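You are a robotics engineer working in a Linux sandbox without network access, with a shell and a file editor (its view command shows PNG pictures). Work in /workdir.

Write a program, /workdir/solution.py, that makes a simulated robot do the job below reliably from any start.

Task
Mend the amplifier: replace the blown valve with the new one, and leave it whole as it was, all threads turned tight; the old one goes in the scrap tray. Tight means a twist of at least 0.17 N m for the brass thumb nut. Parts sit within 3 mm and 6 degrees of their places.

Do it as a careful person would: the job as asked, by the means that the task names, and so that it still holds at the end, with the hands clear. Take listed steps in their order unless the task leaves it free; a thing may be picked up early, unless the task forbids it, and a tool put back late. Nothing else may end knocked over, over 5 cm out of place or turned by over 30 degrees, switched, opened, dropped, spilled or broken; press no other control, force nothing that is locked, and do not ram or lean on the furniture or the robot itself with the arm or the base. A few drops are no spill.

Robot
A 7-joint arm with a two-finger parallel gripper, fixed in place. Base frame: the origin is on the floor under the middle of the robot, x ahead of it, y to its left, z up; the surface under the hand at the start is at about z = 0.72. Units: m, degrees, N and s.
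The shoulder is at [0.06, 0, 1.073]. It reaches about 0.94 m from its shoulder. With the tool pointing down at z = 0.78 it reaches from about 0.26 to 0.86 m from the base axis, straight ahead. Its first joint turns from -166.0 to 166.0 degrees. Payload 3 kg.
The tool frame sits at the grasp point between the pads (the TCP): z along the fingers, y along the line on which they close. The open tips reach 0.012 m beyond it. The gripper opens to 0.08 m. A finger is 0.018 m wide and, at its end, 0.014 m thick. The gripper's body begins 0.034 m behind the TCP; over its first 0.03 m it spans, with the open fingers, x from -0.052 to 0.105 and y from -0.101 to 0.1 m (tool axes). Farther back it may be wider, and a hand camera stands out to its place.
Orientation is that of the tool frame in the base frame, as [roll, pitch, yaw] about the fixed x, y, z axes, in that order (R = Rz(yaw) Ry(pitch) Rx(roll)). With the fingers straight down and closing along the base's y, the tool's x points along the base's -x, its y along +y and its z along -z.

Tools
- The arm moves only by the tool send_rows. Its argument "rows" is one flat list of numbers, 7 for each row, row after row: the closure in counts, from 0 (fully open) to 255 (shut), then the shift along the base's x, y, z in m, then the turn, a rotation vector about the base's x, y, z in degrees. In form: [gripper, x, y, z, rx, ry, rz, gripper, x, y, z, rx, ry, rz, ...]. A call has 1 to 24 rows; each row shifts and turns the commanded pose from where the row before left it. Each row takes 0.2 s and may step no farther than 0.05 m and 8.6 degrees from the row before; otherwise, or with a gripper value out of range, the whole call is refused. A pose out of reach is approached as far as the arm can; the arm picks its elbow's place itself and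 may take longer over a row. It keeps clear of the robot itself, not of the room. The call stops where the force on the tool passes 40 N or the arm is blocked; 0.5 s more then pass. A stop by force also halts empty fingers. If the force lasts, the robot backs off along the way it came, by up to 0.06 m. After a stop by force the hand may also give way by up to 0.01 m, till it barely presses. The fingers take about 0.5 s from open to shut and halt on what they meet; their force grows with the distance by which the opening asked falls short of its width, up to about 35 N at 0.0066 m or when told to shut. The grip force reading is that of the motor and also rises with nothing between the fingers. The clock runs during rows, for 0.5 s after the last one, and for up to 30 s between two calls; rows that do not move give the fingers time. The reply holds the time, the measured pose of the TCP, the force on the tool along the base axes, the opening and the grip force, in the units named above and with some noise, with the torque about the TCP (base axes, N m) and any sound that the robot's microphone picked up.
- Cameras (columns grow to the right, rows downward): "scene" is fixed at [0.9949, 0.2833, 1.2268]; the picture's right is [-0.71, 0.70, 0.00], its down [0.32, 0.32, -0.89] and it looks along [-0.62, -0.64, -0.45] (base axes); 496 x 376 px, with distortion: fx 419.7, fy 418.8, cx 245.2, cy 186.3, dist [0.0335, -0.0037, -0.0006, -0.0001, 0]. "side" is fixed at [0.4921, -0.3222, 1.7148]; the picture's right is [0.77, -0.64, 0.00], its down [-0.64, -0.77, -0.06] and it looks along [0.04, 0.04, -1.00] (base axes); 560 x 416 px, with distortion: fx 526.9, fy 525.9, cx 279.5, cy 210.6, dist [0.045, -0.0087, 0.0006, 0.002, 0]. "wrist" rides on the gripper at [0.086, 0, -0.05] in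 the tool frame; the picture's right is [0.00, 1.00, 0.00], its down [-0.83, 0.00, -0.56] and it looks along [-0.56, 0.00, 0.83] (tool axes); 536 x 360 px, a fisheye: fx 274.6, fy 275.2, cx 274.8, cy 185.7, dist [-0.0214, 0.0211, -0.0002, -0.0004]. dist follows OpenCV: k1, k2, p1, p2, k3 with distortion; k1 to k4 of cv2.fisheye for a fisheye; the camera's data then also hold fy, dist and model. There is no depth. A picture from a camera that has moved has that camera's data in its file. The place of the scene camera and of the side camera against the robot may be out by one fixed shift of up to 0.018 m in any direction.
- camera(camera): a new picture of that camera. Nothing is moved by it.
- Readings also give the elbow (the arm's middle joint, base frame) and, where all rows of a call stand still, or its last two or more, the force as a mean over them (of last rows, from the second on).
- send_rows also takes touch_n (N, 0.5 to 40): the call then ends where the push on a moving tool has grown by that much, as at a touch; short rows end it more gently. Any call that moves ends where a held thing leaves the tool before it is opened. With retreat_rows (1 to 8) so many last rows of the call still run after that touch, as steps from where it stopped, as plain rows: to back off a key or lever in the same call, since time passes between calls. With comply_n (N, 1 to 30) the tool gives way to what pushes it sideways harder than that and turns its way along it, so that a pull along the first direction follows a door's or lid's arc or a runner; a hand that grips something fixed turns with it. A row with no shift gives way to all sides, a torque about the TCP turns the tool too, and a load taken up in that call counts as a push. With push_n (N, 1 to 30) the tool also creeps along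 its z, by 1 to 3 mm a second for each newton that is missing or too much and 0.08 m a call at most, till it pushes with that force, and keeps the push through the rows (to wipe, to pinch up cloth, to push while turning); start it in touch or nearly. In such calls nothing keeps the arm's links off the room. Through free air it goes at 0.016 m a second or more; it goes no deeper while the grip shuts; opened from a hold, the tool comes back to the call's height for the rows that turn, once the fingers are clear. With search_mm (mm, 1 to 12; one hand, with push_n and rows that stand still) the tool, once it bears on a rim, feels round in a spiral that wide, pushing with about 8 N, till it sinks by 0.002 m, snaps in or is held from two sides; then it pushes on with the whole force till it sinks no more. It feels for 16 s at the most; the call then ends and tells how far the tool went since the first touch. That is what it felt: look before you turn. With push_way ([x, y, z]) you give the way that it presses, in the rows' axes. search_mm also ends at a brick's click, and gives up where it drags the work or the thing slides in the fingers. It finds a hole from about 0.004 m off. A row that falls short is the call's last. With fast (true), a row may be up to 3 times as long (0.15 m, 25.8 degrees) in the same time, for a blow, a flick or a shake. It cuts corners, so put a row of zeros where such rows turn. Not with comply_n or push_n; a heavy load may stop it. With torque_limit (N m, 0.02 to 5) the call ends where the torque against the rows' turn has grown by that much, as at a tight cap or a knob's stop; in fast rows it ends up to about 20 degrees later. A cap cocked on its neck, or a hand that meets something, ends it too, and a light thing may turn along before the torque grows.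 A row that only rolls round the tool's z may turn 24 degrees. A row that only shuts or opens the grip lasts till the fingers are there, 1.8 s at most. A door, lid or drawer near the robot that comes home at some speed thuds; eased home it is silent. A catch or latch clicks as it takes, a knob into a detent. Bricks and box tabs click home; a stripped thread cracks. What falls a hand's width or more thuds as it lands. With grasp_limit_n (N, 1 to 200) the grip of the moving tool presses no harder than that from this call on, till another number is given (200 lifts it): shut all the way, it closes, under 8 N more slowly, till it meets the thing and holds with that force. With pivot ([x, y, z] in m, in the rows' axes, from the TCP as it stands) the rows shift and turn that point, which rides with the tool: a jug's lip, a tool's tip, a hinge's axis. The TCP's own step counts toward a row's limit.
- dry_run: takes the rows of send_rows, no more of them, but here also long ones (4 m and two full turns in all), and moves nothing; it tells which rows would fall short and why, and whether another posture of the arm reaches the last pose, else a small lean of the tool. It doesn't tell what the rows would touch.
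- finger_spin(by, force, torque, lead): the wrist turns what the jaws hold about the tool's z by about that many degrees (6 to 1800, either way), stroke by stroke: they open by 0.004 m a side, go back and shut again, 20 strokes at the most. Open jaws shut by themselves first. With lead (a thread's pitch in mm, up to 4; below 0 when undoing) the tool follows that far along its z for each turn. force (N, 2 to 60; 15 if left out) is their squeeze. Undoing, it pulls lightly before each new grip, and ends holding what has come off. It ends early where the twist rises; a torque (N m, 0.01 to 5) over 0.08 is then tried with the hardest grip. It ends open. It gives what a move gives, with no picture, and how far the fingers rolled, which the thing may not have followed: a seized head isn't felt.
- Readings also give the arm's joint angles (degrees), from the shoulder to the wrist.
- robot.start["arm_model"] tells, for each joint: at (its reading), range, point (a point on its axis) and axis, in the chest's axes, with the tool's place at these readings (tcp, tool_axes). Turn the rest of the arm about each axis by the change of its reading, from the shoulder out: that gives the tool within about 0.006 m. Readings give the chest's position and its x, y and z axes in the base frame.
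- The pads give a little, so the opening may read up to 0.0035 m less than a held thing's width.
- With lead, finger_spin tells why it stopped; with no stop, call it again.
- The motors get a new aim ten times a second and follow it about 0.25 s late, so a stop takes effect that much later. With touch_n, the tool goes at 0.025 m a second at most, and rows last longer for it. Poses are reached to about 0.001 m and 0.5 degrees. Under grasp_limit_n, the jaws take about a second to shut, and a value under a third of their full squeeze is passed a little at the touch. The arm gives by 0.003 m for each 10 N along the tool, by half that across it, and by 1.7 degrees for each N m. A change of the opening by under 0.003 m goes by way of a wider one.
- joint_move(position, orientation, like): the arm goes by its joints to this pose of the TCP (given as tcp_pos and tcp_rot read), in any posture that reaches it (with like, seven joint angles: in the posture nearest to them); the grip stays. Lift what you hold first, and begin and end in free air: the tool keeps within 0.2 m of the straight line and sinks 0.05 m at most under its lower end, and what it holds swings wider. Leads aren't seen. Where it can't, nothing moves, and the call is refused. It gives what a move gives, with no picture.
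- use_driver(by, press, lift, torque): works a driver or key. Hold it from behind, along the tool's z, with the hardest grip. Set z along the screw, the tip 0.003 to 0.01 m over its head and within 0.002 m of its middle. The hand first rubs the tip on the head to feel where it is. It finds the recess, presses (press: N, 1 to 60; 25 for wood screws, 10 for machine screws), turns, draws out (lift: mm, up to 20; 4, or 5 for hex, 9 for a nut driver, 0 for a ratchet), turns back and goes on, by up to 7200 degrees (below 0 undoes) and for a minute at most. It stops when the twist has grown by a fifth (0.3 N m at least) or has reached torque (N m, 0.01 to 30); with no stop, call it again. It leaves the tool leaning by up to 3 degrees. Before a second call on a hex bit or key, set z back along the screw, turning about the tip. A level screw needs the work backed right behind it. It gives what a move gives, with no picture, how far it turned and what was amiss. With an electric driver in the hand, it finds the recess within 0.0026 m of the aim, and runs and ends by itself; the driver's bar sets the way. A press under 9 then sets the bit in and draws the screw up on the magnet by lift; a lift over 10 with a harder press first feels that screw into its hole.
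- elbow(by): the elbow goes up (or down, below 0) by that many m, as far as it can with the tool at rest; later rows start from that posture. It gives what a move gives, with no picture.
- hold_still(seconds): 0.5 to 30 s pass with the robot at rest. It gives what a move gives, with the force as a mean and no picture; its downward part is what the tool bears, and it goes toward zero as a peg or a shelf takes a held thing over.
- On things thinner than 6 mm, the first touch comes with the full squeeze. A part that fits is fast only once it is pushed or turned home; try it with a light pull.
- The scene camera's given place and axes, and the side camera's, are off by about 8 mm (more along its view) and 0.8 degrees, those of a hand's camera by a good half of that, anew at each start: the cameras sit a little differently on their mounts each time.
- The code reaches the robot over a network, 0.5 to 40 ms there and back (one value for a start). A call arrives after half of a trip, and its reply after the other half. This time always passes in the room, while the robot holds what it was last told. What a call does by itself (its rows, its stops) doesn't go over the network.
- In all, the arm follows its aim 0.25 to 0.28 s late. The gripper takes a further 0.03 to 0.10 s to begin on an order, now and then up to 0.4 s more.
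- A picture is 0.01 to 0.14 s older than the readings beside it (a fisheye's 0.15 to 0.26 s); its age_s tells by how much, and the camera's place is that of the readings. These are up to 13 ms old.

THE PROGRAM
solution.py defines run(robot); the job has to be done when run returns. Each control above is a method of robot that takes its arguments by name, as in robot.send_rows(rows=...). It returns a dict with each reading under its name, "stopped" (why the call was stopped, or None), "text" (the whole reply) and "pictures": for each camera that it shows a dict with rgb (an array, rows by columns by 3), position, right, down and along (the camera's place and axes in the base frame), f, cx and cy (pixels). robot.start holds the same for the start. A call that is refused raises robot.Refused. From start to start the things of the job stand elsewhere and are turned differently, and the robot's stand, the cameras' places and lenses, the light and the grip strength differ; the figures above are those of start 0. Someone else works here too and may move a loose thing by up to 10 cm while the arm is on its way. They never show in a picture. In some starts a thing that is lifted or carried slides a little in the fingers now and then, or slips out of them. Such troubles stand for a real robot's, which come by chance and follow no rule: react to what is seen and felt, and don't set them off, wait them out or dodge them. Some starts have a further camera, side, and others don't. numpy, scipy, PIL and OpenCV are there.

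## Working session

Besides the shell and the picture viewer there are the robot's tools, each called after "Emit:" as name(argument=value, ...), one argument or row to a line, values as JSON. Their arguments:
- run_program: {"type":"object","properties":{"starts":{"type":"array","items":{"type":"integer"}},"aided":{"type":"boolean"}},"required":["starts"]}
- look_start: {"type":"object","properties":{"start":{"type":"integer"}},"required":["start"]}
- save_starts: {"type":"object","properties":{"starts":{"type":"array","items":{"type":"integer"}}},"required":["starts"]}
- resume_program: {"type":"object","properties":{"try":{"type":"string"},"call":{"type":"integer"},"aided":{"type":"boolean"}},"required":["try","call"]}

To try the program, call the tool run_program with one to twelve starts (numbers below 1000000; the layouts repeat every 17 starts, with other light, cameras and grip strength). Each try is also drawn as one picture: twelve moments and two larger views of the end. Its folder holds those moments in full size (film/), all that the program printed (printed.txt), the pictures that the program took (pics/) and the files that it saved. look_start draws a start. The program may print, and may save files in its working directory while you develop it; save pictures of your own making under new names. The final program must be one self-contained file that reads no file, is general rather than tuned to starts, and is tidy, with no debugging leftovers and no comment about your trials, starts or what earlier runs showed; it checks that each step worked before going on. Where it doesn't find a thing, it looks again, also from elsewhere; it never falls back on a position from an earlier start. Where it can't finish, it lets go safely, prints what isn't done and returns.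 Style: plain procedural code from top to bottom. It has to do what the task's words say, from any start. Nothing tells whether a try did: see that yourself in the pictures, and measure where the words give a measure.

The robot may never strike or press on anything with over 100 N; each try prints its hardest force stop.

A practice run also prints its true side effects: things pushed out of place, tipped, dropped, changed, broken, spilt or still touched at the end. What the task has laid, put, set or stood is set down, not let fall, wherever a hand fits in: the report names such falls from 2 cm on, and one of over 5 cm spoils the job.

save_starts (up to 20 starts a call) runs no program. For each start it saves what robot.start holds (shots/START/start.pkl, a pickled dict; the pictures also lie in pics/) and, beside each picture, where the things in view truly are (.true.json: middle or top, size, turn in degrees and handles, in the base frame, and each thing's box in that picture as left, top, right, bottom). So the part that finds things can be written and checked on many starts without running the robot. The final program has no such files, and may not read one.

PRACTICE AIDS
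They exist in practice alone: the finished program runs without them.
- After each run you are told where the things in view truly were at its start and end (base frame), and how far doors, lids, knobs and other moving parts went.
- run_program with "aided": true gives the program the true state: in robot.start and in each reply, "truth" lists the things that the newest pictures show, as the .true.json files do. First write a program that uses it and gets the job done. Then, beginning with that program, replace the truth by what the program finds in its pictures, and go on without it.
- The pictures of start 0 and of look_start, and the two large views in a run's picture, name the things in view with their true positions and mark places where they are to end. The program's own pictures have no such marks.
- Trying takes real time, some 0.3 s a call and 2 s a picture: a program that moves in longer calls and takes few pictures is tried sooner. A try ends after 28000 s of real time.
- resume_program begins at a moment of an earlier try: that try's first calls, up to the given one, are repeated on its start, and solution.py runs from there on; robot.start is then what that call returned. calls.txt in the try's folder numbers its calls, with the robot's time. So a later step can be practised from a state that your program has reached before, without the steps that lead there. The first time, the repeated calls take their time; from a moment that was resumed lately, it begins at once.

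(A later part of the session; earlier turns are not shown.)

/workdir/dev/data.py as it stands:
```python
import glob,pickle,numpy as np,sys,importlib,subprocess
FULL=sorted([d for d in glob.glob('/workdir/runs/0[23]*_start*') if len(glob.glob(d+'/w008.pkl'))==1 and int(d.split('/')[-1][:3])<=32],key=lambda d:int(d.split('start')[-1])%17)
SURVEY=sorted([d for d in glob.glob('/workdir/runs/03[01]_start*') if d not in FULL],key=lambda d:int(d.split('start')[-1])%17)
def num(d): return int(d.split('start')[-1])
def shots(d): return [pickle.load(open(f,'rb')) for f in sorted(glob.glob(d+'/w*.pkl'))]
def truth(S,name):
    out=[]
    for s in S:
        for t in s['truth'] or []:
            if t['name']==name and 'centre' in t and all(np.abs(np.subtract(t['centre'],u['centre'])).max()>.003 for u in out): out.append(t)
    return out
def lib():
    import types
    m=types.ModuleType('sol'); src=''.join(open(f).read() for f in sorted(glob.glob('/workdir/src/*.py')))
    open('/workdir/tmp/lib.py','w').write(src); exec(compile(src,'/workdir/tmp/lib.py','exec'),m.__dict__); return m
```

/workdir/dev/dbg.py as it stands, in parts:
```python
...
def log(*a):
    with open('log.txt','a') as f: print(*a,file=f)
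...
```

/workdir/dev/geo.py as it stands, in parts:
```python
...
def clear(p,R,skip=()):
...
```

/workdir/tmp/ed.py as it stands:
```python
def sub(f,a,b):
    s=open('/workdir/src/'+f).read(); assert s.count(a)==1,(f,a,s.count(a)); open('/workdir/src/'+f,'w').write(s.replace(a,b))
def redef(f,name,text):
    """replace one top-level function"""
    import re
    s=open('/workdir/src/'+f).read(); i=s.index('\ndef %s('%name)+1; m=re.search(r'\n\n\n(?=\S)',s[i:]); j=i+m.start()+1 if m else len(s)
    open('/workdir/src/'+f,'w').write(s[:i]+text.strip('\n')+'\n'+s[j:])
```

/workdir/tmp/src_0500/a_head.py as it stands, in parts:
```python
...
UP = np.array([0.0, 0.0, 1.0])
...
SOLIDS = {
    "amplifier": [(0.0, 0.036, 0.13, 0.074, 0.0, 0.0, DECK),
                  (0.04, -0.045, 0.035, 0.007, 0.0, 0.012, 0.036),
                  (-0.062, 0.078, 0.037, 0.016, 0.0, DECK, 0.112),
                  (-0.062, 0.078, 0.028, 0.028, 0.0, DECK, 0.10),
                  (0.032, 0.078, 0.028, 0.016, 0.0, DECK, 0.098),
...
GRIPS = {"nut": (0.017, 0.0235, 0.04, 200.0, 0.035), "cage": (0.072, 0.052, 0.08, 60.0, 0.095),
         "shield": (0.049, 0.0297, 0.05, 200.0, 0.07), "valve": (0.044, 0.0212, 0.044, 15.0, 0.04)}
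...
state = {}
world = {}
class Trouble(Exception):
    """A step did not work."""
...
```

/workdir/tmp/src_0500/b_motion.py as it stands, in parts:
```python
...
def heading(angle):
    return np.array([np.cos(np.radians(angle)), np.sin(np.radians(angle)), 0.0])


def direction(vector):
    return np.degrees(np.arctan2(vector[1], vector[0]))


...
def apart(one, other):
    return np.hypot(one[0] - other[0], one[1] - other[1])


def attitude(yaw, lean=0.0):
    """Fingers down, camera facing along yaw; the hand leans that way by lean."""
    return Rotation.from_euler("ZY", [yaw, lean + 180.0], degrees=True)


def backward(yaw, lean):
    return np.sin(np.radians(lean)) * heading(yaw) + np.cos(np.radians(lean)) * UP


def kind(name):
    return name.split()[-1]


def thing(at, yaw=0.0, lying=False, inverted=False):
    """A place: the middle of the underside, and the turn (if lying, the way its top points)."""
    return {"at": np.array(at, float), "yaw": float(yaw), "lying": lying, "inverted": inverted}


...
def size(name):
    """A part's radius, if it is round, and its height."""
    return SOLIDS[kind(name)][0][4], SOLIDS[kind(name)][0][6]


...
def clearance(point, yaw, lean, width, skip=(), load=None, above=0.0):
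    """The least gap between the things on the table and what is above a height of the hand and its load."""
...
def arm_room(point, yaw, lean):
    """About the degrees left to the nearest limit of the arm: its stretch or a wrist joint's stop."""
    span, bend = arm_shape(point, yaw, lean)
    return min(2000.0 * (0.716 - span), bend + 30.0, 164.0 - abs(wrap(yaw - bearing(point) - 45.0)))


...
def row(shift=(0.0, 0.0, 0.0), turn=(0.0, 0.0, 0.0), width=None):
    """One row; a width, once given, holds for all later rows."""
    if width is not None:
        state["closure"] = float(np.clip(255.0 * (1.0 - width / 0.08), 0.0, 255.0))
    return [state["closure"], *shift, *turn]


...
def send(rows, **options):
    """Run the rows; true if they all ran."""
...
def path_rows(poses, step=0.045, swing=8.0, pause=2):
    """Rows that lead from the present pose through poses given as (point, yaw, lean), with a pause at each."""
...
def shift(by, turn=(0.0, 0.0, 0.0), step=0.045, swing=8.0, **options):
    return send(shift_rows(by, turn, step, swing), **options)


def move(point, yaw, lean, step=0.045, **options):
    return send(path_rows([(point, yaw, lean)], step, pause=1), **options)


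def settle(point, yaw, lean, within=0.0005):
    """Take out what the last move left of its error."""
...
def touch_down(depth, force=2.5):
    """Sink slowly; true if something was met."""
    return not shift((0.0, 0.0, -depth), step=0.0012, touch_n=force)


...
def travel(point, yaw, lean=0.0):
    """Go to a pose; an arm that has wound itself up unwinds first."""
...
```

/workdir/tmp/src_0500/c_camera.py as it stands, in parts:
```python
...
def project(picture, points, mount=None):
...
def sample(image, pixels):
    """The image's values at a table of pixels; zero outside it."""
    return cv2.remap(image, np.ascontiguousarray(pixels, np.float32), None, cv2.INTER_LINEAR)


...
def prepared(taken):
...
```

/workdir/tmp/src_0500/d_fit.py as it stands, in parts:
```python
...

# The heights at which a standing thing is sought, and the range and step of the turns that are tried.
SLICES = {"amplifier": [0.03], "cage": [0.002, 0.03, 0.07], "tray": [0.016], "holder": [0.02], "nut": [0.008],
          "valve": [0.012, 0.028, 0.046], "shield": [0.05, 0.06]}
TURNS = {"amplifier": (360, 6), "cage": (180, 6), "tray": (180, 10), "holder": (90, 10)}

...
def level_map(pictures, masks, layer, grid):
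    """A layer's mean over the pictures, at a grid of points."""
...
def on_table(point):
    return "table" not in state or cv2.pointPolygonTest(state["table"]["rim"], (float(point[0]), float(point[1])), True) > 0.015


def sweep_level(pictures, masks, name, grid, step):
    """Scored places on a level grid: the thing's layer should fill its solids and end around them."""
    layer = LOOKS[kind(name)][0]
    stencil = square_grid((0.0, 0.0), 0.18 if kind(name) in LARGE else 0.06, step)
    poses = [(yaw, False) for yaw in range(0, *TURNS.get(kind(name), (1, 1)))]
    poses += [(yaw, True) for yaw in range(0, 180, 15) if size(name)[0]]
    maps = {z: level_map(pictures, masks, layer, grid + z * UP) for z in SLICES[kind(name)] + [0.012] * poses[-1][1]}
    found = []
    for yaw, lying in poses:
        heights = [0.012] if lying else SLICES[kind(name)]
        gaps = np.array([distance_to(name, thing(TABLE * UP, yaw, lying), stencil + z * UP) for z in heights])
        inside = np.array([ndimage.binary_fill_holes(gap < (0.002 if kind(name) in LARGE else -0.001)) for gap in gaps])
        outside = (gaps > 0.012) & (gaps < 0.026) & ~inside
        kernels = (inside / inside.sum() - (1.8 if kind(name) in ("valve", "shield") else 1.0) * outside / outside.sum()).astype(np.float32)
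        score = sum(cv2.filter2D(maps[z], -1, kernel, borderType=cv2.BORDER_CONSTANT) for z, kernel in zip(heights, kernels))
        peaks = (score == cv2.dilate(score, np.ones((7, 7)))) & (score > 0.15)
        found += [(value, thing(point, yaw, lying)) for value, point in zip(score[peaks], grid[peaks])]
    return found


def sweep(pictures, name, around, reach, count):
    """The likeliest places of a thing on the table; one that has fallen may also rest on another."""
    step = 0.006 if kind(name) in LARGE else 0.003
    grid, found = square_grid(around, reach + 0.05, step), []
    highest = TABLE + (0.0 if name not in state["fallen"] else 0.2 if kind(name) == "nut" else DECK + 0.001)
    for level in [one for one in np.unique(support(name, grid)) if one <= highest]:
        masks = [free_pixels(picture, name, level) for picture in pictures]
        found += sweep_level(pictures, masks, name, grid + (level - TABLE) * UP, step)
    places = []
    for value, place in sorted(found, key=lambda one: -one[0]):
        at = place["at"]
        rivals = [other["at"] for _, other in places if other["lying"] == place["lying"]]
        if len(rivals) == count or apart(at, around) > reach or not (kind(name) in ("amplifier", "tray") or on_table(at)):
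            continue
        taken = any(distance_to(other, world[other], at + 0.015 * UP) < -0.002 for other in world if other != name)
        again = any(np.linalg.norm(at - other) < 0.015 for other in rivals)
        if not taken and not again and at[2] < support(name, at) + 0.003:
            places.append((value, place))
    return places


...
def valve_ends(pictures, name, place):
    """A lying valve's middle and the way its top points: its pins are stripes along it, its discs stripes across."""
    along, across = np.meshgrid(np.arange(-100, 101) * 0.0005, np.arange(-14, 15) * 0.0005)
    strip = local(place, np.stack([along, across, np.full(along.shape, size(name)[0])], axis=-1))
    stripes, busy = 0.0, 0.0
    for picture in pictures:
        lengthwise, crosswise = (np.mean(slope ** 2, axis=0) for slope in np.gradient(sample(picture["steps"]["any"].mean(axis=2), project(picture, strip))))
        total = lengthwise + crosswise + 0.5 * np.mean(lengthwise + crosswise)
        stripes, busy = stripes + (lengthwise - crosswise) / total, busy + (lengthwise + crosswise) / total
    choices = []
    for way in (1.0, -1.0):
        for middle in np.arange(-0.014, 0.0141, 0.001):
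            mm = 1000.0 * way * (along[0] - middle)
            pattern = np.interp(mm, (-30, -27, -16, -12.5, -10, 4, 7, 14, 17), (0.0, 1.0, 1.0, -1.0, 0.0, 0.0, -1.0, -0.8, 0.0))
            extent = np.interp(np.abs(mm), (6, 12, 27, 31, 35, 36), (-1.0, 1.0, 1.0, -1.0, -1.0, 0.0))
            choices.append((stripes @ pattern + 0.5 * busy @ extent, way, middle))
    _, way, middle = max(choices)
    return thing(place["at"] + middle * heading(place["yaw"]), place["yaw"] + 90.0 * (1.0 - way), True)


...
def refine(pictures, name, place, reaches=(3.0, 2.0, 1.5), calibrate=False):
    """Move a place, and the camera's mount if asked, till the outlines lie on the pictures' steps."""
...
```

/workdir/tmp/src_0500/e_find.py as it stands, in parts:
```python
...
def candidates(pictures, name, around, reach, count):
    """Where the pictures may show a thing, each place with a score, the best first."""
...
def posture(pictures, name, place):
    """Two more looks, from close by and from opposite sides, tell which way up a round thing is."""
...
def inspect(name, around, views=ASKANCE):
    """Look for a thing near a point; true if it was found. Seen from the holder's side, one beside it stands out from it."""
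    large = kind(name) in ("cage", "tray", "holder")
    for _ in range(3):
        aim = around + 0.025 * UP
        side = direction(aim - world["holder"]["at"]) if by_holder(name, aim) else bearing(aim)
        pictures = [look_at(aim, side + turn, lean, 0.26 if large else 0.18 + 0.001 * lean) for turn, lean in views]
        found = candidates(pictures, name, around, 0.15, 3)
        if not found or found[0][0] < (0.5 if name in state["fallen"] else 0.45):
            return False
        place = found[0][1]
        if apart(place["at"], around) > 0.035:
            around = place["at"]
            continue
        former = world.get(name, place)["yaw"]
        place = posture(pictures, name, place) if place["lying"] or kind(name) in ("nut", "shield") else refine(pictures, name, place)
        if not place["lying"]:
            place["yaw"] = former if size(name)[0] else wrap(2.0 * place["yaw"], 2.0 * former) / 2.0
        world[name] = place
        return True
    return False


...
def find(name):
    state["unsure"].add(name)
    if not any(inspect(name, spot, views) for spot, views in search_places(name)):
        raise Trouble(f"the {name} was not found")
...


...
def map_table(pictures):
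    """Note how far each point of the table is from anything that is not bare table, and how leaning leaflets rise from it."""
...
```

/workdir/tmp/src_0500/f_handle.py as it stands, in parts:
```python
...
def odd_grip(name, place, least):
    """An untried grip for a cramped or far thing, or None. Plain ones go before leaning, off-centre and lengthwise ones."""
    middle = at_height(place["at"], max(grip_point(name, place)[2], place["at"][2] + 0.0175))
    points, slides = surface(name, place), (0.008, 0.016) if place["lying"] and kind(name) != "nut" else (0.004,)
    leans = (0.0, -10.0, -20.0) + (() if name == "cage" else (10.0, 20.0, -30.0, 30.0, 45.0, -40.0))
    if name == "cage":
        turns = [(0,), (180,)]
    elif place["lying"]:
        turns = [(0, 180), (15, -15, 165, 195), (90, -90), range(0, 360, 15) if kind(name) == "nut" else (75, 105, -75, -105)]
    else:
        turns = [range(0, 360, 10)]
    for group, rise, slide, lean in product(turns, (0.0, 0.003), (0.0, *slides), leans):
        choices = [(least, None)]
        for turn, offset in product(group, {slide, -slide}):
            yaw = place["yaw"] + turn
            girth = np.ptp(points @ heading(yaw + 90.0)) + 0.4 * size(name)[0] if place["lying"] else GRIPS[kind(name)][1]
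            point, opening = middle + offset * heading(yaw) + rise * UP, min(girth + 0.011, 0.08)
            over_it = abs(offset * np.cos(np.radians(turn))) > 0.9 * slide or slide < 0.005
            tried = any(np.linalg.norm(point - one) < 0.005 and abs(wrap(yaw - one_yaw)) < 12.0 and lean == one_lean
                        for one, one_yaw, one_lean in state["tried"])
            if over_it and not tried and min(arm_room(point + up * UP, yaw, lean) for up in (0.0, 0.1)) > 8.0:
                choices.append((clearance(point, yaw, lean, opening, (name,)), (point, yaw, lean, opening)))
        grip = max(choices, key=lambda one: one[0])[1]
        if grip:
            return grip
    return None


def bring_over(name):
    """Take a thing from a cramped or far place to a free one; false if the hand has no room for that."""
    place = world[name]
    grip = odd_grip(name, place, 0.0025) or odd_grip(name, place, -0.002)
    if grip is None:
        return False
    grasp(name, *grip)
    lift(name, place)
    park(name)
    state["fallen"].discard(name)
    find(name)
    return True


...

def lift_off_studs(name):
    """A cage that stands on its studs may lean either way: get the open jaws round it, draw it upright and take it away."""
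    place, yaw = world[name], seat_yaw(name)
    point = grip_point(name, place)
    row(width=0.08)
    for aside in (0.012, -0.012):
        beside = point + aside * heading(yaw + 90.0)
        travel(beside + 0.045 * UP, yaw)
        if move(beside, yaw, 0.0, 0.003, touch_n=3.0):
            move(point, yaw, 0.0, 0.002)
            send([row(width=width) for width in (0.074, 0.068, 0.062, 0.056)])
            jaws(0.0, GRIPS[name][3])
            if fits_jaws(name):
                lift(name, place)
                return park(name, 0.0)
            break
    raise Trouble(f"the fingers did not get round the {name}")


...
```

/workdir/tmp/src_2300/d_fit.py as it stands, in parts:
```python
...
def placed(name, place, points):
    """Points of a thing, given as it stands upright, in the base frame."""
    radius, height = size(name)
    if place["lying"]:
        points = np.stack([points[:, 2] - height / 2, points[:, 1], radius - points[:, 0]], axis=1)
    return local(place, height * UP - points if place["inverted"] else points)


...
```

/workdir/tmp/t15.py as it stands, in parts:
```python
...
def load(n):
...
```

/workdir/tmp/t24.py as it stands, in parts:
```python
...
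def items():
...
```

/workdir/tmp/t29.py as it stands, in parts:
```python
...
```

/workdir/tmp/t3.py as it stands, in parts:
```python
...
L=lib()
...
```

```bash
cd /workdir; cat tmp/t15.py | head -50; cat dev/mont.py; awk '/== put_on shield/{p=1} /== put_on cage/{p=0} p' runs/054_start102/log.txt | cut -c1-110 | awk '!/hop/ || NR%3==0' | head -40; grep -B3 -A2 '^!!' runs/054_start105/log.txt | cut -c1-230; grep -B2 'passed its limit' runs/054_start107/log.txt | cut -c1-200
```

```text
import sys; sys.path.insert(0,'tmp')
from t3 import *
def load(n):
    w,t,m=pickle.load(open('tmp/world%d.pkl'%n,'rb')); L.world.clear(); L.world.update({k:dict({'inverted':False},**v) for k,v in w.items()}); L.state.update(table=t,mount=m,fitted={'cage','shield','left nut','right nut','blown valve'},unsure=set())
if __name__=='__main__':
 for n in map(int,sys.argv[1:]):
  load(n); ay=L.world['amplifier']['yaw']
  for name in ('left nut',):
    p=L.grip_point(name,L.seat_of(name)); print(n,name,p.round(3),'ay',round(ay),'bearing',round(L.bearing(p)))
    for lean in (-20,-25,-30,35,45,55):
        psi=np.arange(-20,91,10); yaws=ay+psi+(180 if lean>0 else 0)
        print(lean,'gap',[round(1000*L.clearance(p,y,lean,.04,(name,),above=p[2]+.002)) for y in yaws],'arm',[round(L.arm_room(p,y,lean)) for y in yaws])
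import sys,cv2,numpy as np
# usage: mont.py out cols scale files...   (file may end with :x0,y0,x1,y1)
out=sys.argv[1]; cols=int(sys.argv[2]); sc=float(sys.argv[3]); ims=[]
for f in sys.argv[4:]:
    crop=None
    if ':' in f: f,c=f.split(':'); crop=[int(v) for v in c.split(',')]
    im=cv2.imread(f)
    if crop: im=im[crop[1]:crop[3],crop[0]:crop[2]]
    im=cv2.resize(im,None,fx=sc,fy=sc,interpolation=cv2.INTER_CUBIC if sc>1 else cv2.INTER_AREA)
    cv2.putText(im,f.split('/')[-1][:-4],(3,14),0,0.5,(0,255,255),1)
    ims.append(im)
H=max(i.shape[0] for i in ims); W=max(i.shape[1] for i in ims)
ims=[cv2.copyMakeBorder(i,0,H-i.shape[0],0,W-i.shape[1],0) for i in ims]
while len(ims)%cols: ims.append(np.zeros_like(ims[0]))
cv2.imwrite(out,np.vstack([np.hstack(ims[i:i+cols]) for i in range(0,len(ims),cols)]))
== put_on shield t378 c206 real 430
  amp w026 (0.5894 -0.2372 0.720 y283.7) 0.74 e -1.2 -31.2 y-0.3
  confirm shield w027 0.38 near 0.49 at 1.5 e 0.0 -0.0 tz 0.751 tilt 0 ty -74.0 
  grasped t399 c218 [-0.   0.3  0.1] y-117 l-0 F [0.02, -0.1, -0.22] Tz -0.01 w 0.03 q3 -18 q6 11 
  lifted t402 c220 [ 0.4409 -0.1274  0.8399] y-117 l-0 F [0.0, 0.2, -0.3] Tz 0.02 w 0.0297 q3 -38 q6 20 
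  confirm amplifier w028 0.70 near 0.70 at 0.0 e -1.2 -31.2 y-0.3 held e 0.9 1.6 tz 0.859 tilt 0 ty -71.0 foot
   hop True x 0.5 y -0.8 z 25.1 [1.1, 0.4, 0.4] [-0.01, -0.04, 0.0]
   hop True x 1.6 y 0.7 z 25.3 [-0.7, 0.3, 0.2] [0.03, -0.02, 0.01]
   hop True x 2.3 y -0.4 z 25.5 [0.4, 1.2, 0.1] [-0.01, -0.06, 0.0]
   hop True x 0.3 y 1.2 z 19.8 [0.1, 1.0, 0.1] [0.03, -0.04, 0.02]
   hop True x -1.8 y 1.5 z 25.6 [0.2, -0.1, 0.0] [-0.01, 0.0, 0.01]
   hop True x 3.3 y 1.3 z 25.1 [0.7, 0.7, -0.6] [0.0, 0.0, 0.02]
   hop True x -1.0 y 2.0 z 20.3 [0.1, 1.6, -1.5] [0.0, 0.0, 0.02]
   hop True x -0.6 y -2.3 z 25.5 [2.0, 0.6, 0.0] [-0.02, -0.17, 0.02]
   hop True x 1.8 y 0.6 z 24.7 [0.0, 0.4, 1.4] [0.03, -0.03, 0.0]
   hop True x -1.9 y -3.1 z 25.4 [1.2, -1.8, 0.8] [-0.12, -0.05, 0.0]
!! put_on:shield/seat:shield: the shield did not go onto its seat t577 c425 [ 0.5769 -0.1914  0.8425] y-116 l0
let_go t577 c425 [ 0.5769 -0.1914  0.8425] y-116 l0 F [1.2, -1.8, 0.8] Tz 0.0 w 0.0297 q3 -31 q6 34 ['row 5: t
  release (0.5204 0.0919 0.720 y-161.2) t600 c435 [0.  0.  9.4] y199 l0 F [0.5, 0.3, -0.1] Tz -0.01 w 0.0297 q
== put_on shield t602 c437 real 746
  amp w029 (0.5894 -0.2371 0.720 y283.7) 0.73 e -1.3 -31.2 y-0.3
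  confirm shield w030 0.55 near 0.58 at 1.5 e 1.4 0.9 tz 0.751 tilt 0 ty -113.0 
  grasped t626 c450 [-0.5 -0.5 -0.4] y199 l0 F [-0.04, 0.21, 0.13] Tz -0.04 w 0.0297 q3 1 q6 14 
  lifted t629 c452 [0.5196 0.0921 0.8392] y199 l-0 F [-0.9, -0.1, 0.6] Tz -0.01 w 0.0297 q3 2 q6 24 
  confirm amplifier w031 0.70 near 0.70 at 0.0 e -1.3 -31.2 y-0.3 held e 0.4 1.2 tz 0.869 tilt 1 ty -67.0 foot
   hop True x 1.2 y 0.2 z 16.0 [-0.9, 0.1, -0.3] [-0.02, 0.02, 0.01]
   hop True x 0.8 y -1.2 z 16.0 [-0.3, 0.0, -0.2] [-0.03, 0.0, 0.0]
   hop True x -0.9 y -1.3 z 16.1 [-0.3, 0.2, 1.3] [0.04, 0.02, 0.0]
   send t722 c537 [ 0.5805 -0.1943  0.8167] y-116 l0 F [-0.4, -0.8, -1.1] Tz -0.02 w 0.0297 q3 -27 q6 31 ['hea
  release (0.5790 -0.1944 0.768 y283.7) t722 c539 [1.9 0.5 0.1] y-116 l0 F [-0.4, -0.8, -1.1] Tz -0.02 w 0.029
  force [ 0.18  0.13 -0.37]
  lifted t197 c105 [0.6079 0.4057 0.8318] y92 l-30 F [0.2, -0.5, -0.2] Tz 0.0 w 0.0232 q3 18 q6 25 
   send t204 c108 [0.4033 0.3261 0.769 ] y136 l-30 F [0.3, -0.3, 0.4] Tz 0.0 w 0.0 q3 26 q6 30 ['row 2: the held thing left the tool']
!! take_off_nut:right nut/park:right nut/park:right nut/set_down:right nut: the hand is held up t204 c108 [0.4033 0.3261 0.769 ] y136 l-30 F [0.3, -0.3, 0.4] Tz 0.0 w 0.0 q3 26 q6 30 ['row 2: the held thing left the tool']
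let_go t204 c108 [0.4033 0.3261 0.769 ] y136 l-30 F [0.3, -0.3, 0.4] Tz 0.0 w 0.0 q3 26 q6 30 ['row 2: the held thing left the tool']
== find right nut t204 c109 real 253
   send t556 c348 [ 0.1068 -0.4782  0.8489] y-115 l-3 F [0.59, 1.85, 2.8] Tz 0.01 w 0.052 q3 -6 q6 23 ['the tool went since the first touch: [0.0023, 0.0037, -0.0061]', 'row 3: it sank and bears again
   hop True x -0.4 y 0.9 z 14.7 [0.6, 0.2, -1.8] [0.02, -0.05, 0.01]
   send t573 c356 [ 0.107  -0.4812  0.8403] y-114 l-1 F [1.28, 0.65, 2.1] Tz -0.01 w 0.052 q3 -7 q6 25 ['the tool went since the first touch: [0.0013, 0.0012, 0.0011]', 'row 3: the force on the tool p
  release (0.1051 -0.4822 0.768 y245.0) t573 c356 [1.2 0.2 0.8] y-114 l-1 F [1.28, 0.65, 2.1] Tz -0.01 w 0.052 q3 -7 q6 25 ['the tool went since the first touch: [0.0013, 0.0012, 0.0011]', 'row 3: the
```

```bash
cd /workdir; cat tmp/t3.py | head -30; cat > tmp/u1.py <<'E'
import sys; sys.path.insert(0,'tmp')
from t3 import *
from scipy.spatial.transform import Rotation
def adopt(f):
    s=pickle.load(open(f,'rb')); L.state.clear(); L.world.clear()
    L.state.update(mount=s['mount'],unsure=set(),fallen=set(),doubted={},tried=[],fitted=set(s['extra']['fitted']),tint=s['extra']['tint'])
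    L.world.update({k:dict({'inverted':False},**v) for k,v in s['world'].items()})
    pics=[pic(f[:-8]+'w%03d.pkl'%i) for i in range(1,7)]; L.map_table(pics); return s
def pic(f):
    q=pickle.load(open(f,'rb')); L.state.update(tcp=q['p'],turn=Rotation.from_matrix(q['R']),width=q['width']); return L.prepared(q['pic'])
def tablepic(marks=()):
    T=L.state['table']; g=T['grid']; im=np.zeros(g.shape[:2]+(3,),np.uint8); im[...,1]=np.clip(T['room']*2000,0,200)+40*(T['room']>0)
    im=cv2.resize(im,None,fx=3,fy=3,interpolation=cv2.INTER_NEAREST); px=lambda p:tuple(int(v) for v in ((np.asarray(p)[:2]-g[0,0,:2])/.01*3)[::-1])
    cv2.polylines(im,[np.array([px(p[0]) for p in T['rim']])],True,(255,255,255))
    for m in marks: cv2.circle(im,px(m),4,(0,0,255),1)
    cv2.circle(im,px(L.SHOULDER),4,(255,0,0),-1)
    return im[::-1,::-1].copy()
if __name__=='__main__':
    adopt('runs/054_start101/w039.pkl'); p=np.array([.537,.03,.72]); print(L.on_table(p),cv2.pointPolygonTest(L.state['table']['rim'],(.537,.03),True))
    cv2.imwrite('tmp/tab101.png',tablepic([p,(.5923,.114),(.633,.0334)]))
E
python3 tmp/u1.py; python3 dev/mont.py tmp/m.png 3 0.75 tmp/tab101.png runs/054_start101/w038.png runs/054_start101/w044.png
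```

```text
import sys; sys.path.insert(0,'dev')
from data import *
import cv2, cam, time
from scipy.spatial.transform import Rotation as Rot
L=lib()
def setup(S):
    L.state.clear(); L.world.clear(); L.state.update(mount=np.zeros(6),fallen=set(),unsure=set(),fitted={'cage','shield','left nut','right nut'})
def prep(s):
    L.state.update(tcp=s['p'],turn=Rot.from_matrix(s['R']),width=s['width']); return L.prepared(s['pic'])
def amp_truth(S):
    xs={'valve cage':[0],'valve shield':[-.044],'tall output valve':[.004,.044],'brass thumb nut':[-.106,.106]}
    c=truth(S,'valve cage')[0]; h=L.heading(c['yaw']); X=[];P=[]
    for n,x in xs.items():
        for t in truth(S,n):
            a=(np.array(t['centre'])-c['centre'])@h; X.append(min(x,key=lambda v:abs(v-a))); P.append(t['centre'][:2])
    a=truth(S,'practice amplifier')[0]
    k=np.polyfit(X,P,1); return L.thing([*k[1],.72],L.direction(k[0]))
if __name__=='__main__':
  for d in FULL:
    S=shots(d); setup(S); T=amp_truth(S); P=[prep(s) for s in S]; t0=time.time()
    place=L.thing(T['at']+(.003,-.003,0),T['yaw']+2)
    place,q=L.refine(P[1:2]+P[3:6],'amplifier',place,(12,8,5,3,2,1.5),True)
    e=(place['at']-T['at'])*1000
    print(num(d),'err x %.2f y %.2f yaw %.2f q %.2f'%(e@L.heading(T['yaw']),e@L.heading(T['yaw']+90),place['yaw']-T['yaw'],q),(L.state['mount'][:3]*1000).round(1),np.degrees(L.state['mount'][3:]).round(2),'%.1fs'%(time.time()-t0))
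    pickle.dump((L.state['mount'],place),open('tmp/cal%d.pkl'%num(d),'wb'))
False 0.009848896633449972
```

View /workdir/tmp/m.png

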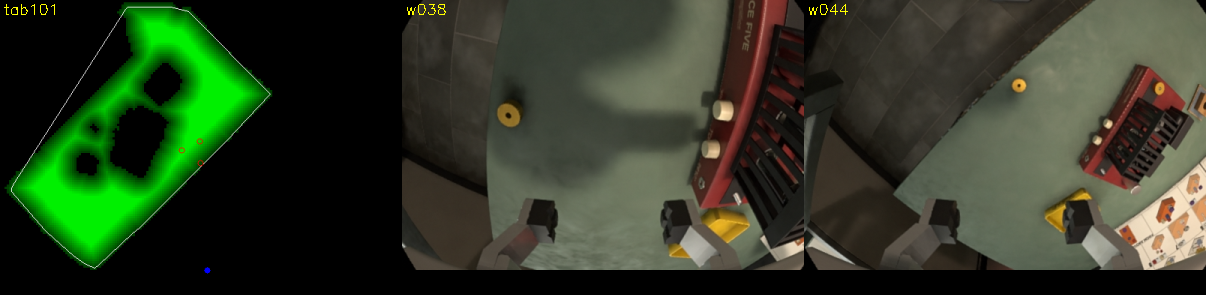

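```bash
cd /workdir; cat > tmp/u2.py <<'E'
import sys,re,glob; sys.path.insert(0,'tmp')
from u1 import *
ims=[]
for d in sorted(glob.glob('runs/054_*'))+['runs/049_start61','runs/049_start62','runs/049_start63','runs/049_start64','runs/049_start65']:
    s=adopt(d+'/w012.pkl'); pics=[pic(d+'/w%03d.pkl'%i) for i in range(1,7)]; g=L.state['table']['grid']
    seen=np.max([L.sample(p['open'],L.project(p,g)) for p in pics],axis=0)>.5
    spots=[np.array([float(a),float(b),.72]) for a,b in re.findall(r'release \((\S+) (\S+) 0.720',open(d+'/log.txt').read())]+[L.world['new valve']['at']]
    im=tablepic(spots); un=cv2.resize((~seen).astype(np.uint8),None,fx=3,fy=3,interpolation=cv2.INTER_NEAREST)[::-1,::-1]>0; im[un]=im[un]//2+(70,30,30)
    ims.append(cv2.resize(im,None,fx=.62,fy=.62,interpolation=cv2.INTER_AREA))
ims.append(ims[0]*0)
cv2.imwrite('tmp/m.png',np.vstack([np.hstack(ims[i:i+6]) for i in range(0,18,6)]))
E
python3 tmp/u2.py; cat tmp/reg.py | head -40
```

```text
import sys; sys.path.insert(0,'tmp')
from t29 import *
from multiprocessing import Pool
TN={'cage':'valve cage','shield':'valve shield','left nut':'brass thumb nut','right nut':'brass thumb nut','tray':'scrap tray','holder':'spare valve holder'}
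def ld(s):
    P=load(s); L.state.update(fallen=set(),unsure=set())
    for k in ('load',):
        if k in s['extra']: L.state[k]=s['extra'][k]; P=prep(s)
    return P
def pairs(kindname,pat='runs/0[34]*_start*'):
    out=[]
    for d in sorted(glob.glob(pat)):
        if int(d[5:8])<36: continue
        fs=sorted(glob.glob(d+'/w*.pkl')); tags=[pickle.load(open(f,'rb'))['tag'] for f in fs]; i=0
        while i<len(fs)-1:
            t=tags[i].split('/')[-1]
            if t.startswith('inspect:') and t.endswith(kindname) and tags[i+1]==tags[i]: out.append((fs[i],fs[i+1],t[8:])); i+=2
            else: i+=1
    return out
def one(a):
    S=[pickle.load(open(f,'rb')) for f in a[:2]]; name=a[2]
    Ps=[ld(s) for s in S]
    T=[t for s in S for t in s['truth'] or [] if t['name']==TN.get(name,name) and 'centre' in t]
    lens,ax=L.camera_pose(Ps[0]); aim=lens+ax[:,2]*(lens[2]-.745)/-ax[2,2]; aim[2]=.72
    found=L.candidates(Ps,name,aim,.13,3)
    s='%s %s '%(a[0][5:-4],name)
    if not T: return s+'no truth '+' '.join('%.2f'%v for v,_ in found)
    t=min(T,key=lambda t:L.apart(t['centre'],aim))
    s+='off %.0f tilt %s '%(1000*L.apart(t['centre'],aim),t.get('tilt',0))
    if not found: return s+'NONE'
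    p=found[0][1]; p=p if p['lying'] else L.refine(Ps,name,p)
    return s+'err %.1f yaw %.1f %s| '%(1000*L.apart(p['at'],t['centre']),L.wrap(2*(p['yaw']-t['yaw']))/2,'L' if p['lying'] else '')+' '.join('%.2f'%v for v,_ in found)
if __name__=='__main__':
    with Pool(4) as p:
        for r in p.map(one,pairs(sys.argv[1])): print(r)
```

View /workdir/tmp/m.png

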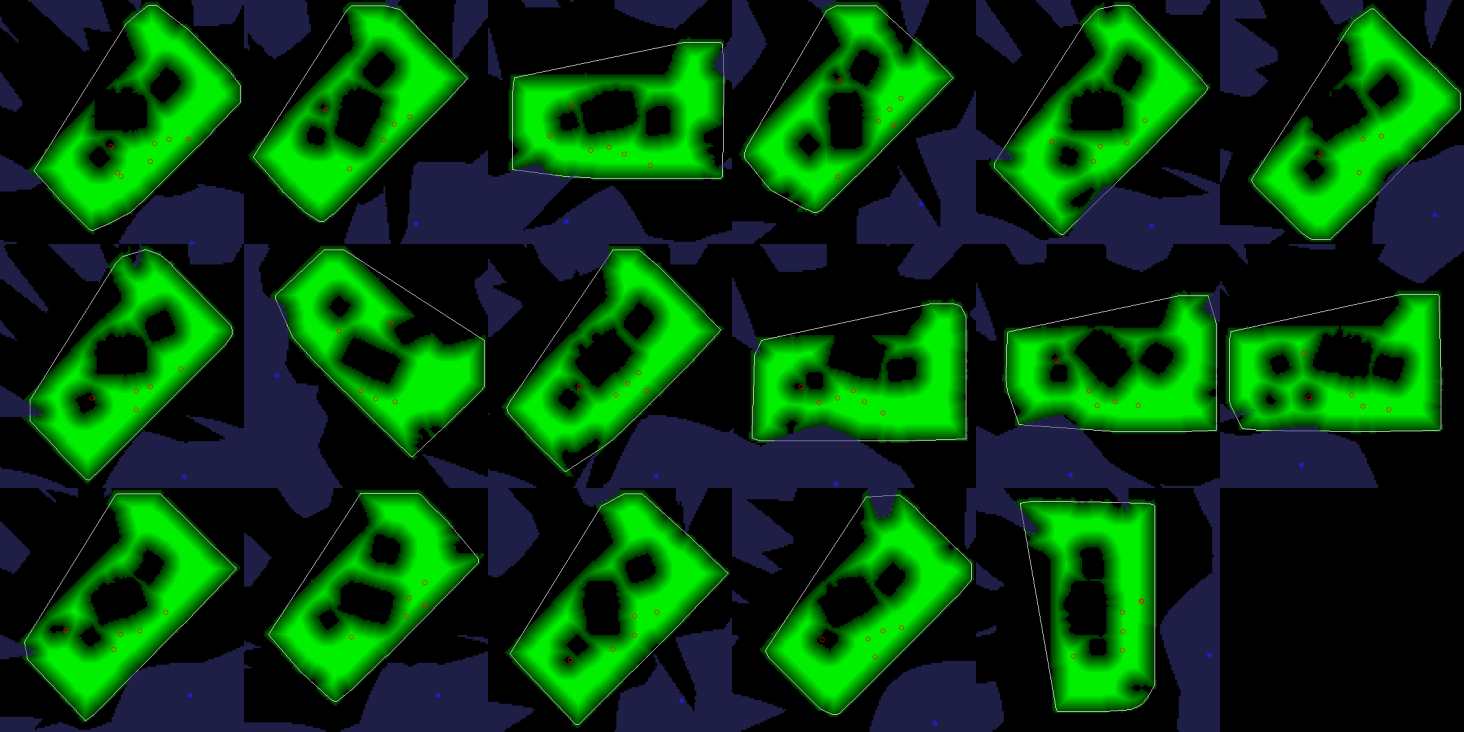

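```bash
cd /workdir; python3 - <<'E'
import sys; sys.path.insert(0,'tmp')
from ed import *
sub('d_fit.py','True) > 0.015','True) > -0.015')
E
cat > tmp/u3.py <<'E'
import sys,re,glob; sys.path.insert(0,'tmp')
from u1 import *
from multiprocessing import Pool
def one(d):
    adopt(d+'/w012.pkl'); pics=[pic(d+'/w%03d.pkl'%i) for i in range(1,7)]; out=d[5:]
    v=L.world.pop('new valve')['at']
    for name in ('new valve','shield','left nut','cage'):
        if name!='new valve': L.world['new valve']=L.thing(v)
        keep=dict(L.world); nm={'shield':'x shield','left nut':'x nut','cage':'x cage'}.get(name,name)
        f=L.candidates(pics[:3] if name!='new valve' else pics,nm,L.world['amplifier']['at'],.55,3)
        out+=' | '+name[-5:]+' '+' '.join('%.2f%s%s'%(s,'*' if L.apart(p['at'],v)<.025 else '','E' if cv2.pointPolygonTest(L.state['table']['rim'],tuple(map(float,p['at'][:2])),True)<.015 else '') for s,p in f[:3])
    return out
with Pool(4) as p:
    for r in p.map(one,sorted(glob.glob('runs/054_*'))+['runs/049_start6%d'%i for i in range(1,6)]): print(r)
s=adopt('runs/054_start101/w039.pkl'); L.state['unsure']={'right nut'}
print(L.candidates([pic('runs/054_start101/w%03d.pkl'%i) for i in (38,39)],'right nut',np.array([.5923,.114,.72]),.15,3))
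E
python3 tmp/u3.py; python3 dev/mont.py tmp/m.png 3 0.8 runs/054_start104/w03[1-4].png runs/054_start104/w03[89].png
```

```text
054_start100 | valve 0.77* 0.34 0.25* | hield 0.46 0.29 0.24 | t nut  | cage 0.37E 0.27 0.17E
054_start101 | valve 0.72* 0.71* 0.32* | hield 0.20 0.14E 0.01 | t nut  | cage 0.38 0.24 0.23
054_start102 | valve 0.83* 0.66* 0.29E | hield 0.23 0.19 0.15 | t nut  | cage 0.35 0.33 0.26
054_start103 | valve 0.74* 0.53* 0.22* | hield 0.24 0.15 0.14 | t nut  | cage 0.37 0.22 0.06E
054_start104 | valve 0.82* 0.67* 0.15E | hield 0.44 0.33 0.24 | t nut  | cage 0.35 0.35 0.13
054_start105 | valve 0.88* 0.61* 0.29E | hield 0.19 0.17 0.14E | t nut  | cage 0.35 0.24 0.22
054_start106 | valve 0.53* 0.31 0.29 | hield 0.21 0.17 0.14E | t nut  | cage 0.51E 0.19E 0.03E
054_start107 | valve 0.65* 0.57* 0.37 | hield 0.20 0.17 0.15 | t nut  | cage 0.44 0.25 0.21
054_start108 | valve 0.85* 0.63* 0.35E | hield 0.47 0.24 0.21 | t nut  | cage 0.39 0.31 0.18
054_start109 | valve 0.94* 0.41* 0.24 | hield 0.19 0.15 0.09E | t nut  | cage 0.38 0.33 0.27
054_start110 | valve 0.89* 0.74* 0.31 | hield 0.22 0.17E 0.13E | t nut  | cage 0.33 0.31 0.28
054_start111 | valve 0.91* 0.43* 0.33 | hield 0.24 0.17 0.11 | t nut  | cage 0.42 0.33 0.23
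049_start61 | valve 0.76* 0.68* 0.42 | hield 0.24 0.21 0.19E | t nut  | cage 0.27 0.27 0.27
049_start62 | valve 0.91* 0.57* 0.31E | hield 0.25E 0.15 0.15 | t nut  | cage 0.31 0.31 0.28
049_start63 | valve 0.78* 0.71* 0.27 | hield 0.27 0.26 0.19 | t nut  | cage 0.43 0.38E 0.08E
049_start64 | valve 0.62* 0.32 0.31 | hield 0.11 | t nut  | cage 0.43E 0.39 0.36
049_start65 | valve 0.80* 0.62* 0.47 | hield 0.27 0.20 0.17 | t nut  | cage 0.38 0.32 0.27
[(np.float64(1.0887413294861485), {'at': array([0.5368, 0.0315, 0.72  ]), 'yaw': 0.0, 'lying': False, 'inverted': False}), (np.float64(0.6129269627171989), {'at': array([0.5323, 0.033 , 0.72  ]), 'yaw': np.float64(-12.0), 'lying': True, 'inverted': False})]
```

View /workdir/tmp/m.png

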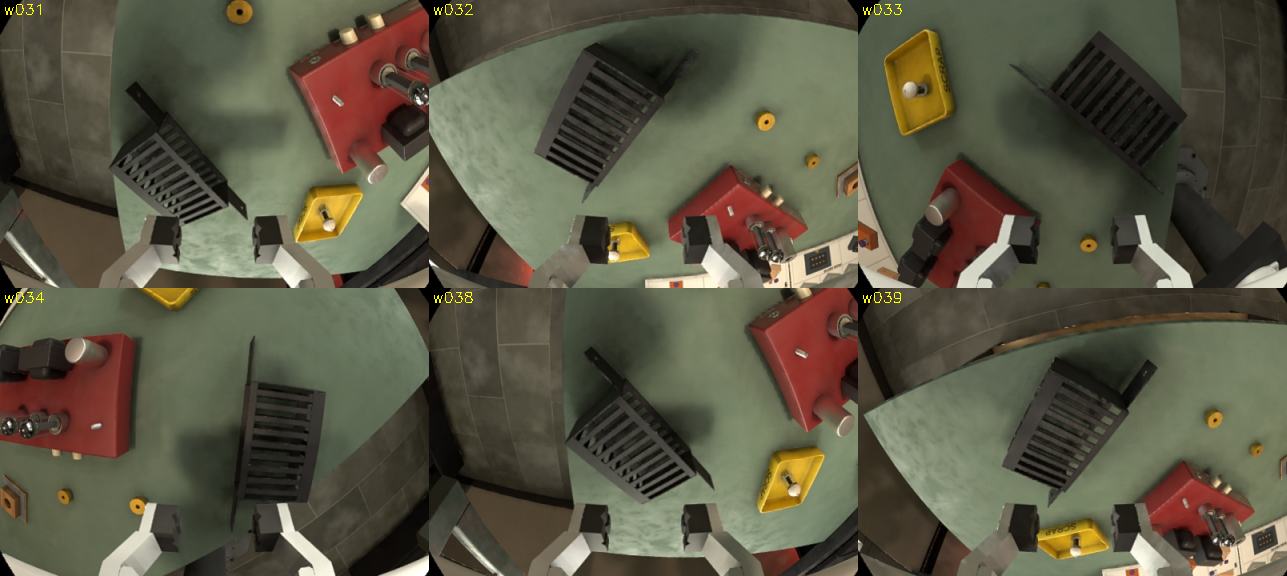

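```bash
cd /workdir
python3 - <<'E'
import sys; sys.path.insert(0,'tmp')
from ed import *
redef('d_fit.py','on_table','''
def on_table(name, point):
    """Whether a thing can rest there; the mapped rim lies a finger's width inside the table's edge."""
    if kind(name) in ("amplifier", "tray") or "table" not in state:
        return True
    return cv2.pointPolygonTest(state["table"]["rim"], (float(point[0]), float(point[1])), True) > (0.015 if name == "cage" else -0.015)
''')
sub('d_fit.py','''not (kind(name) in ("amplifier", "tray") or on_table(at)):''','''not on_table(name, at):''')
sub('a_head.py','''    radius, height = size(name)
    along, across = heading(place["yaw"]), heading(place["yaw"] + 90.0)
    if place["lying"]:
        return place["at"] - height / 2 * along + radius * UP, np.array([-UP, across, along])
''','''    _, _, _, half_y, radius, _, height = SOLIDS[kind(name)][0]
    along, across = heading(place["yaw"]), heading(place["yaw"] + 90.0)
    if place["lying"]:
        return place["at"] - height / 2 * along + (half_y + radius) * UP, np.array([across, UP, along])
''')
sub('d_fit.py','''    poses += [(yaw, True) for yaw in range(0, 180, 15) if size(name)[0]]
    maps = {z: level_map(pictures, masks, layer, grid + z * UP) for z in SLICES[kind(name)] + [0.012] * poses[-1][1]}
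    found = []
    for yaw, lying in poses:
        heights = [0.012] if lying else SLICES[kind(name)]
''','''    poses += [(yaw, True) for yaw in range(0, 180, 15) if kind(name) in LYING_SLICES]
    maps = {z: level_map(pictures, masks, layer, grid + z * UP) for z in SLICES[kind(name)] + LYING_SLICES.get(kind(name), [])}
    found = []
    for yaw, lying in poses:
        heights = (LYING_SLICES if lying else SLICES)[kind(name)]
''')
sub('d_fit.py','''# The heights at which a standing thing is sought, and''','''# The heights at which a standing and a lying thing are sought, and''')
sub('d_fit.py','''TURNS = {''','''LYING_SLICES = {"cage": [0.012, 0.04], "nut": [0.012], "valve": [0.012], "shield": [0.012]}
TURNS = {''')
sub('d_fit.py','''    choices = []
    for height, turn in product(heights, turns):
''','''    if place["lying"] and name == "cage":
        turns = [turn + flip for turn in range(-9, 10, 3) for flip in (0.0, 180.0)]
    choices = []
    for height, turn in product(heights, turns):
''')
sub('e_find.py','''        place = posture(pictures, name, place) if place["lying"] or kind(name) in ("nut", "shield") else refine(pictures, name, place)
''','''        unclear = kind(name) in ("nut", "shield") or (kind(name) == "valve" and place["lying"])
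        place = posture(pictures, name, place) if unclear else refine(pictures, name, place)
''')
sub('f_handle.py','''def lift_off_studs(name):''','''def roll_up(name):
    """Stand up a cage that lies on its side: the fingertips press on the edge of its open end and draw it over."""
    place, across = world[name], GRIPS[name][1]
    out = -heading(place["yaw"])
    hinge = place["at"] + size(name)[1] / 2 * out
    for yaw, share in ((place["yaw"] + 180.0, 0.55), (place["yaw"], -0.45)):
        arc = []
        for tipped in np.arange(0.0, 71.0, 2.5):
            edge = hinge + (across - 0.002) * backward(direction(out), tipped - 5.0) * (0.94, 0.94, 1.0)
            arc.append((edge - attitude(yaw, share * tipped).apply((np.sign(share) * 0.009, 0.0, 0.0123)), yaw, share * tipped))
        away = (arc[-1][0] + 0.025 * out + 0.01 * UP, *arc[-1][1:])
        if all(arm_room(*pose) > 5.0 and clearance(*pose, 0.08, (name,)) > 0.0 for pose in arc[::4] + [away]):
            break
    else:
        raise Trouble(f"there is no room to stand the {name} up")
    row(width=0.08)
    travel(arc[0][0] + 0.03 * UP, yaw)
    settle(arc[0][0] + 0.03 * UP, yaw, 0.0)
    state["unsure"].add(name)
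    if not touch_down(0.036) or abs(state["tcp"][2] - arc[0][0][2]) > 0.007:
        raise Trouble(f"the fingers missed the edge of the {name}")
    if not (send(path_rows(arc, pause=0)) and move(*away, 0.003) and shift(0.06 * UP + 0.02 * out, step=0.01)):
        raise Trouble(f"the hand was stopped at the {name}")
    world[name] = thing(hinge + across / 2 * out, place["yaw"] + 90.0)
    find(name)


def lift_off_studs(name):''')
sub('f_handle.py','''        place = world[name]
        upright = not (place["lying"] or place["inverted"])
''','''        place = world[name]
        if name == "cage" and place["lying"]:
            roll_up(name)
            continue
        upright = not (place["lying"] or place["inverted"])
''')
sub('f_handle.py','''        turns = [(0,), (180,)]
''','''        turns = [] if place["lying"] else [(0,), (180,)]
''')
E
dev/build.sh; cat > tmp/u4.py <<'E'
import sys; sys.path.insert(0,'tmp')
from u1 import *
d='runs/054_start104/'
s=adopt(d+'w034.pkl'); L.state['fallen']={'cage'}; print([t for t in s['truth'] if 'cage' in t['name']])
for ids,around in (((31,32,33,34),(.624,.034,.72)),((38,39),(.625,-.016,.72)),((35,36,37),(.61,.28,.72))):
    P=[pic(d+'w%03d.pkl'%i) for i in ids]; t=time.time(); f=L.candidates(P,'cage',np.array(around),.15 if len(ids)!=3 else .55,3)
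    print(' '.join('%.2f(%.4f %.4f %.3f y%.0f%s)'%(v,*p['at'],p['yaw'],'L'*p['lying']) for v,p in f),'%.1fs'%(time.time()-t)); print('  ',L.refine(P,'cage',f[0][1]))
E
python3 tmp/u4.py; python3 tmp/reg.py cage > tmp/reg_cage.txt; wc -l tmp/reg_cage.txt; grep -c ' L' tmp/reg_cage.txt; tail -12 tmp/reg_cage.txt; sed -n 270,280p runs/054_start104/calls.txt; grep -n '47[67]\.' runs/054_start104/calls.txt
```

```text
[{'name': 'valve cage', 'centre': [0.628, -0.037, 0.746], 'size': [0.24, 0.052, 0.088], 'yaw': -177.0, 'tilt': 90, 'foot_top_z': [0.72, 0.772]}]
0.28(0.6225 -0.0170 0.720 y3) 0.23(0.6210 -0.0275 0.720 y156) 0.16(0.6255 -0.0485 0.720 y6) 0.6s
   {'at': array([ 0.62296508, -0.01848686,  0.72      ]), 'yaw': np.float64(2.9311333646198983), 'lying': False, 'inverted': False}
0.31(0.6220 -0.0370 0.720 y165) 0.25(0.6265 -0.0115 0.720 y3) 0.17(0.6415 -0.0310 0.720 y141) 0.5s
   {'at': array([ 0.6219413 , -0.03696303,  0.72      ]), 'yaw': np.float64(165.8110244039162), 'lying': False, 'inverted': False}
0.41(0.6250 -0.0155 0.720 y180) 0.37(0.6310 -0.0155 0.720 y0) 0.22(0.6130 -0.0365 0.720 y162) 1.3s
   {'at': array([ 0.62686702, -0.01635644,  0.72      ]), 'yaw': np.float64(180.49068909780905), 'lying': False, 'inverted': False}
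46 tmp/reg_cage.txt
0
039_start41/w023 cage off 11 tilt 0 err 1.3 yaw -0.2 | 0.92 0.58 0.27
039_start42/w021 cage off 19 tilt 0 err 1.6 yaw -0.6 | 0.87 0.39 0.38
039_start43/w021 cage off 16 tilt 0 err 1.5 yaw 0.8 | 0.75 0.30 0.23
039_start43/w038 cage off 7 tilt 0 err 0.9 yaw 0.6 | 0.95 0.37 0.32
047_start0/w041 cage off 7 tilt 0 err 0.5 yaw 0.6 | 0.82 0.39 0.27
047_start1/w041 cage off 14 tilt 0 err 1.2 yaw -0.6 | 0.92 0.41 0.27
047_start1/w075 cage off 5 tilt 0 err 0.8 yaw -0.3 | 0.95 0.41 0.39
047_start10/w044 cage off 2 tilt 0 err 0.4 yaw -0.2 | 0.89 0.37 0.37
047_start3/w046 cage off 5 tilt 0 err 1.0 yaw -0.0 | 0.88 0.38 0.25
047_start7/w053 cage off 4 tilt 0 err 0.9 yaw -0.4 | 0.93 0.34 0.28
047_start8/w027 cage off 10 tilt 0 err 1.6 yaw -0.0 | 0.90 0.43 0.28
047_start9/w026 cage off 5 tilt 0 err 0.9 yaw -0.0 | 0.94 0.39 0.24
270 422.2 s send_rows
271 423.2 s send_rows
272 424.1 s send_rows
273 425.1 s send_rows
274 427.0 s send_rows
275 428.6 s send_rows
276 428.8 s dry_run
277 433.0 s send_rows
278 433.0 s camera
279 434.0 s send_rows
280 439.4 s send_rows
305:305 476.1 s send_rows
306:306 477.0 s send_rows
307:307 477.1 s dry_runTraceback (most recent call last):
  File "<stdin>", line 11, in <module>
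  File "/workdir/tmp/ed.py", line 2, in sub
    s=open('/workdir/src/'+f).read(); assert s.count(a)==1,(f,a,s.count(a)); open('/workdir/src/'+f,'w').write(s.replace(a,b))
                                             ^^^^^^^^^^^^^
AssertionError: ('a_head.py', '    radius, height = size(name)\n    along, across = heading(place["yaw"]), heading(place["yaw"] + 90.0)\n    if place["lying"]:\n        return place["at"] - height / 2 * along + radius * UP, np.array([-UP, across, along])\n', 0)
```

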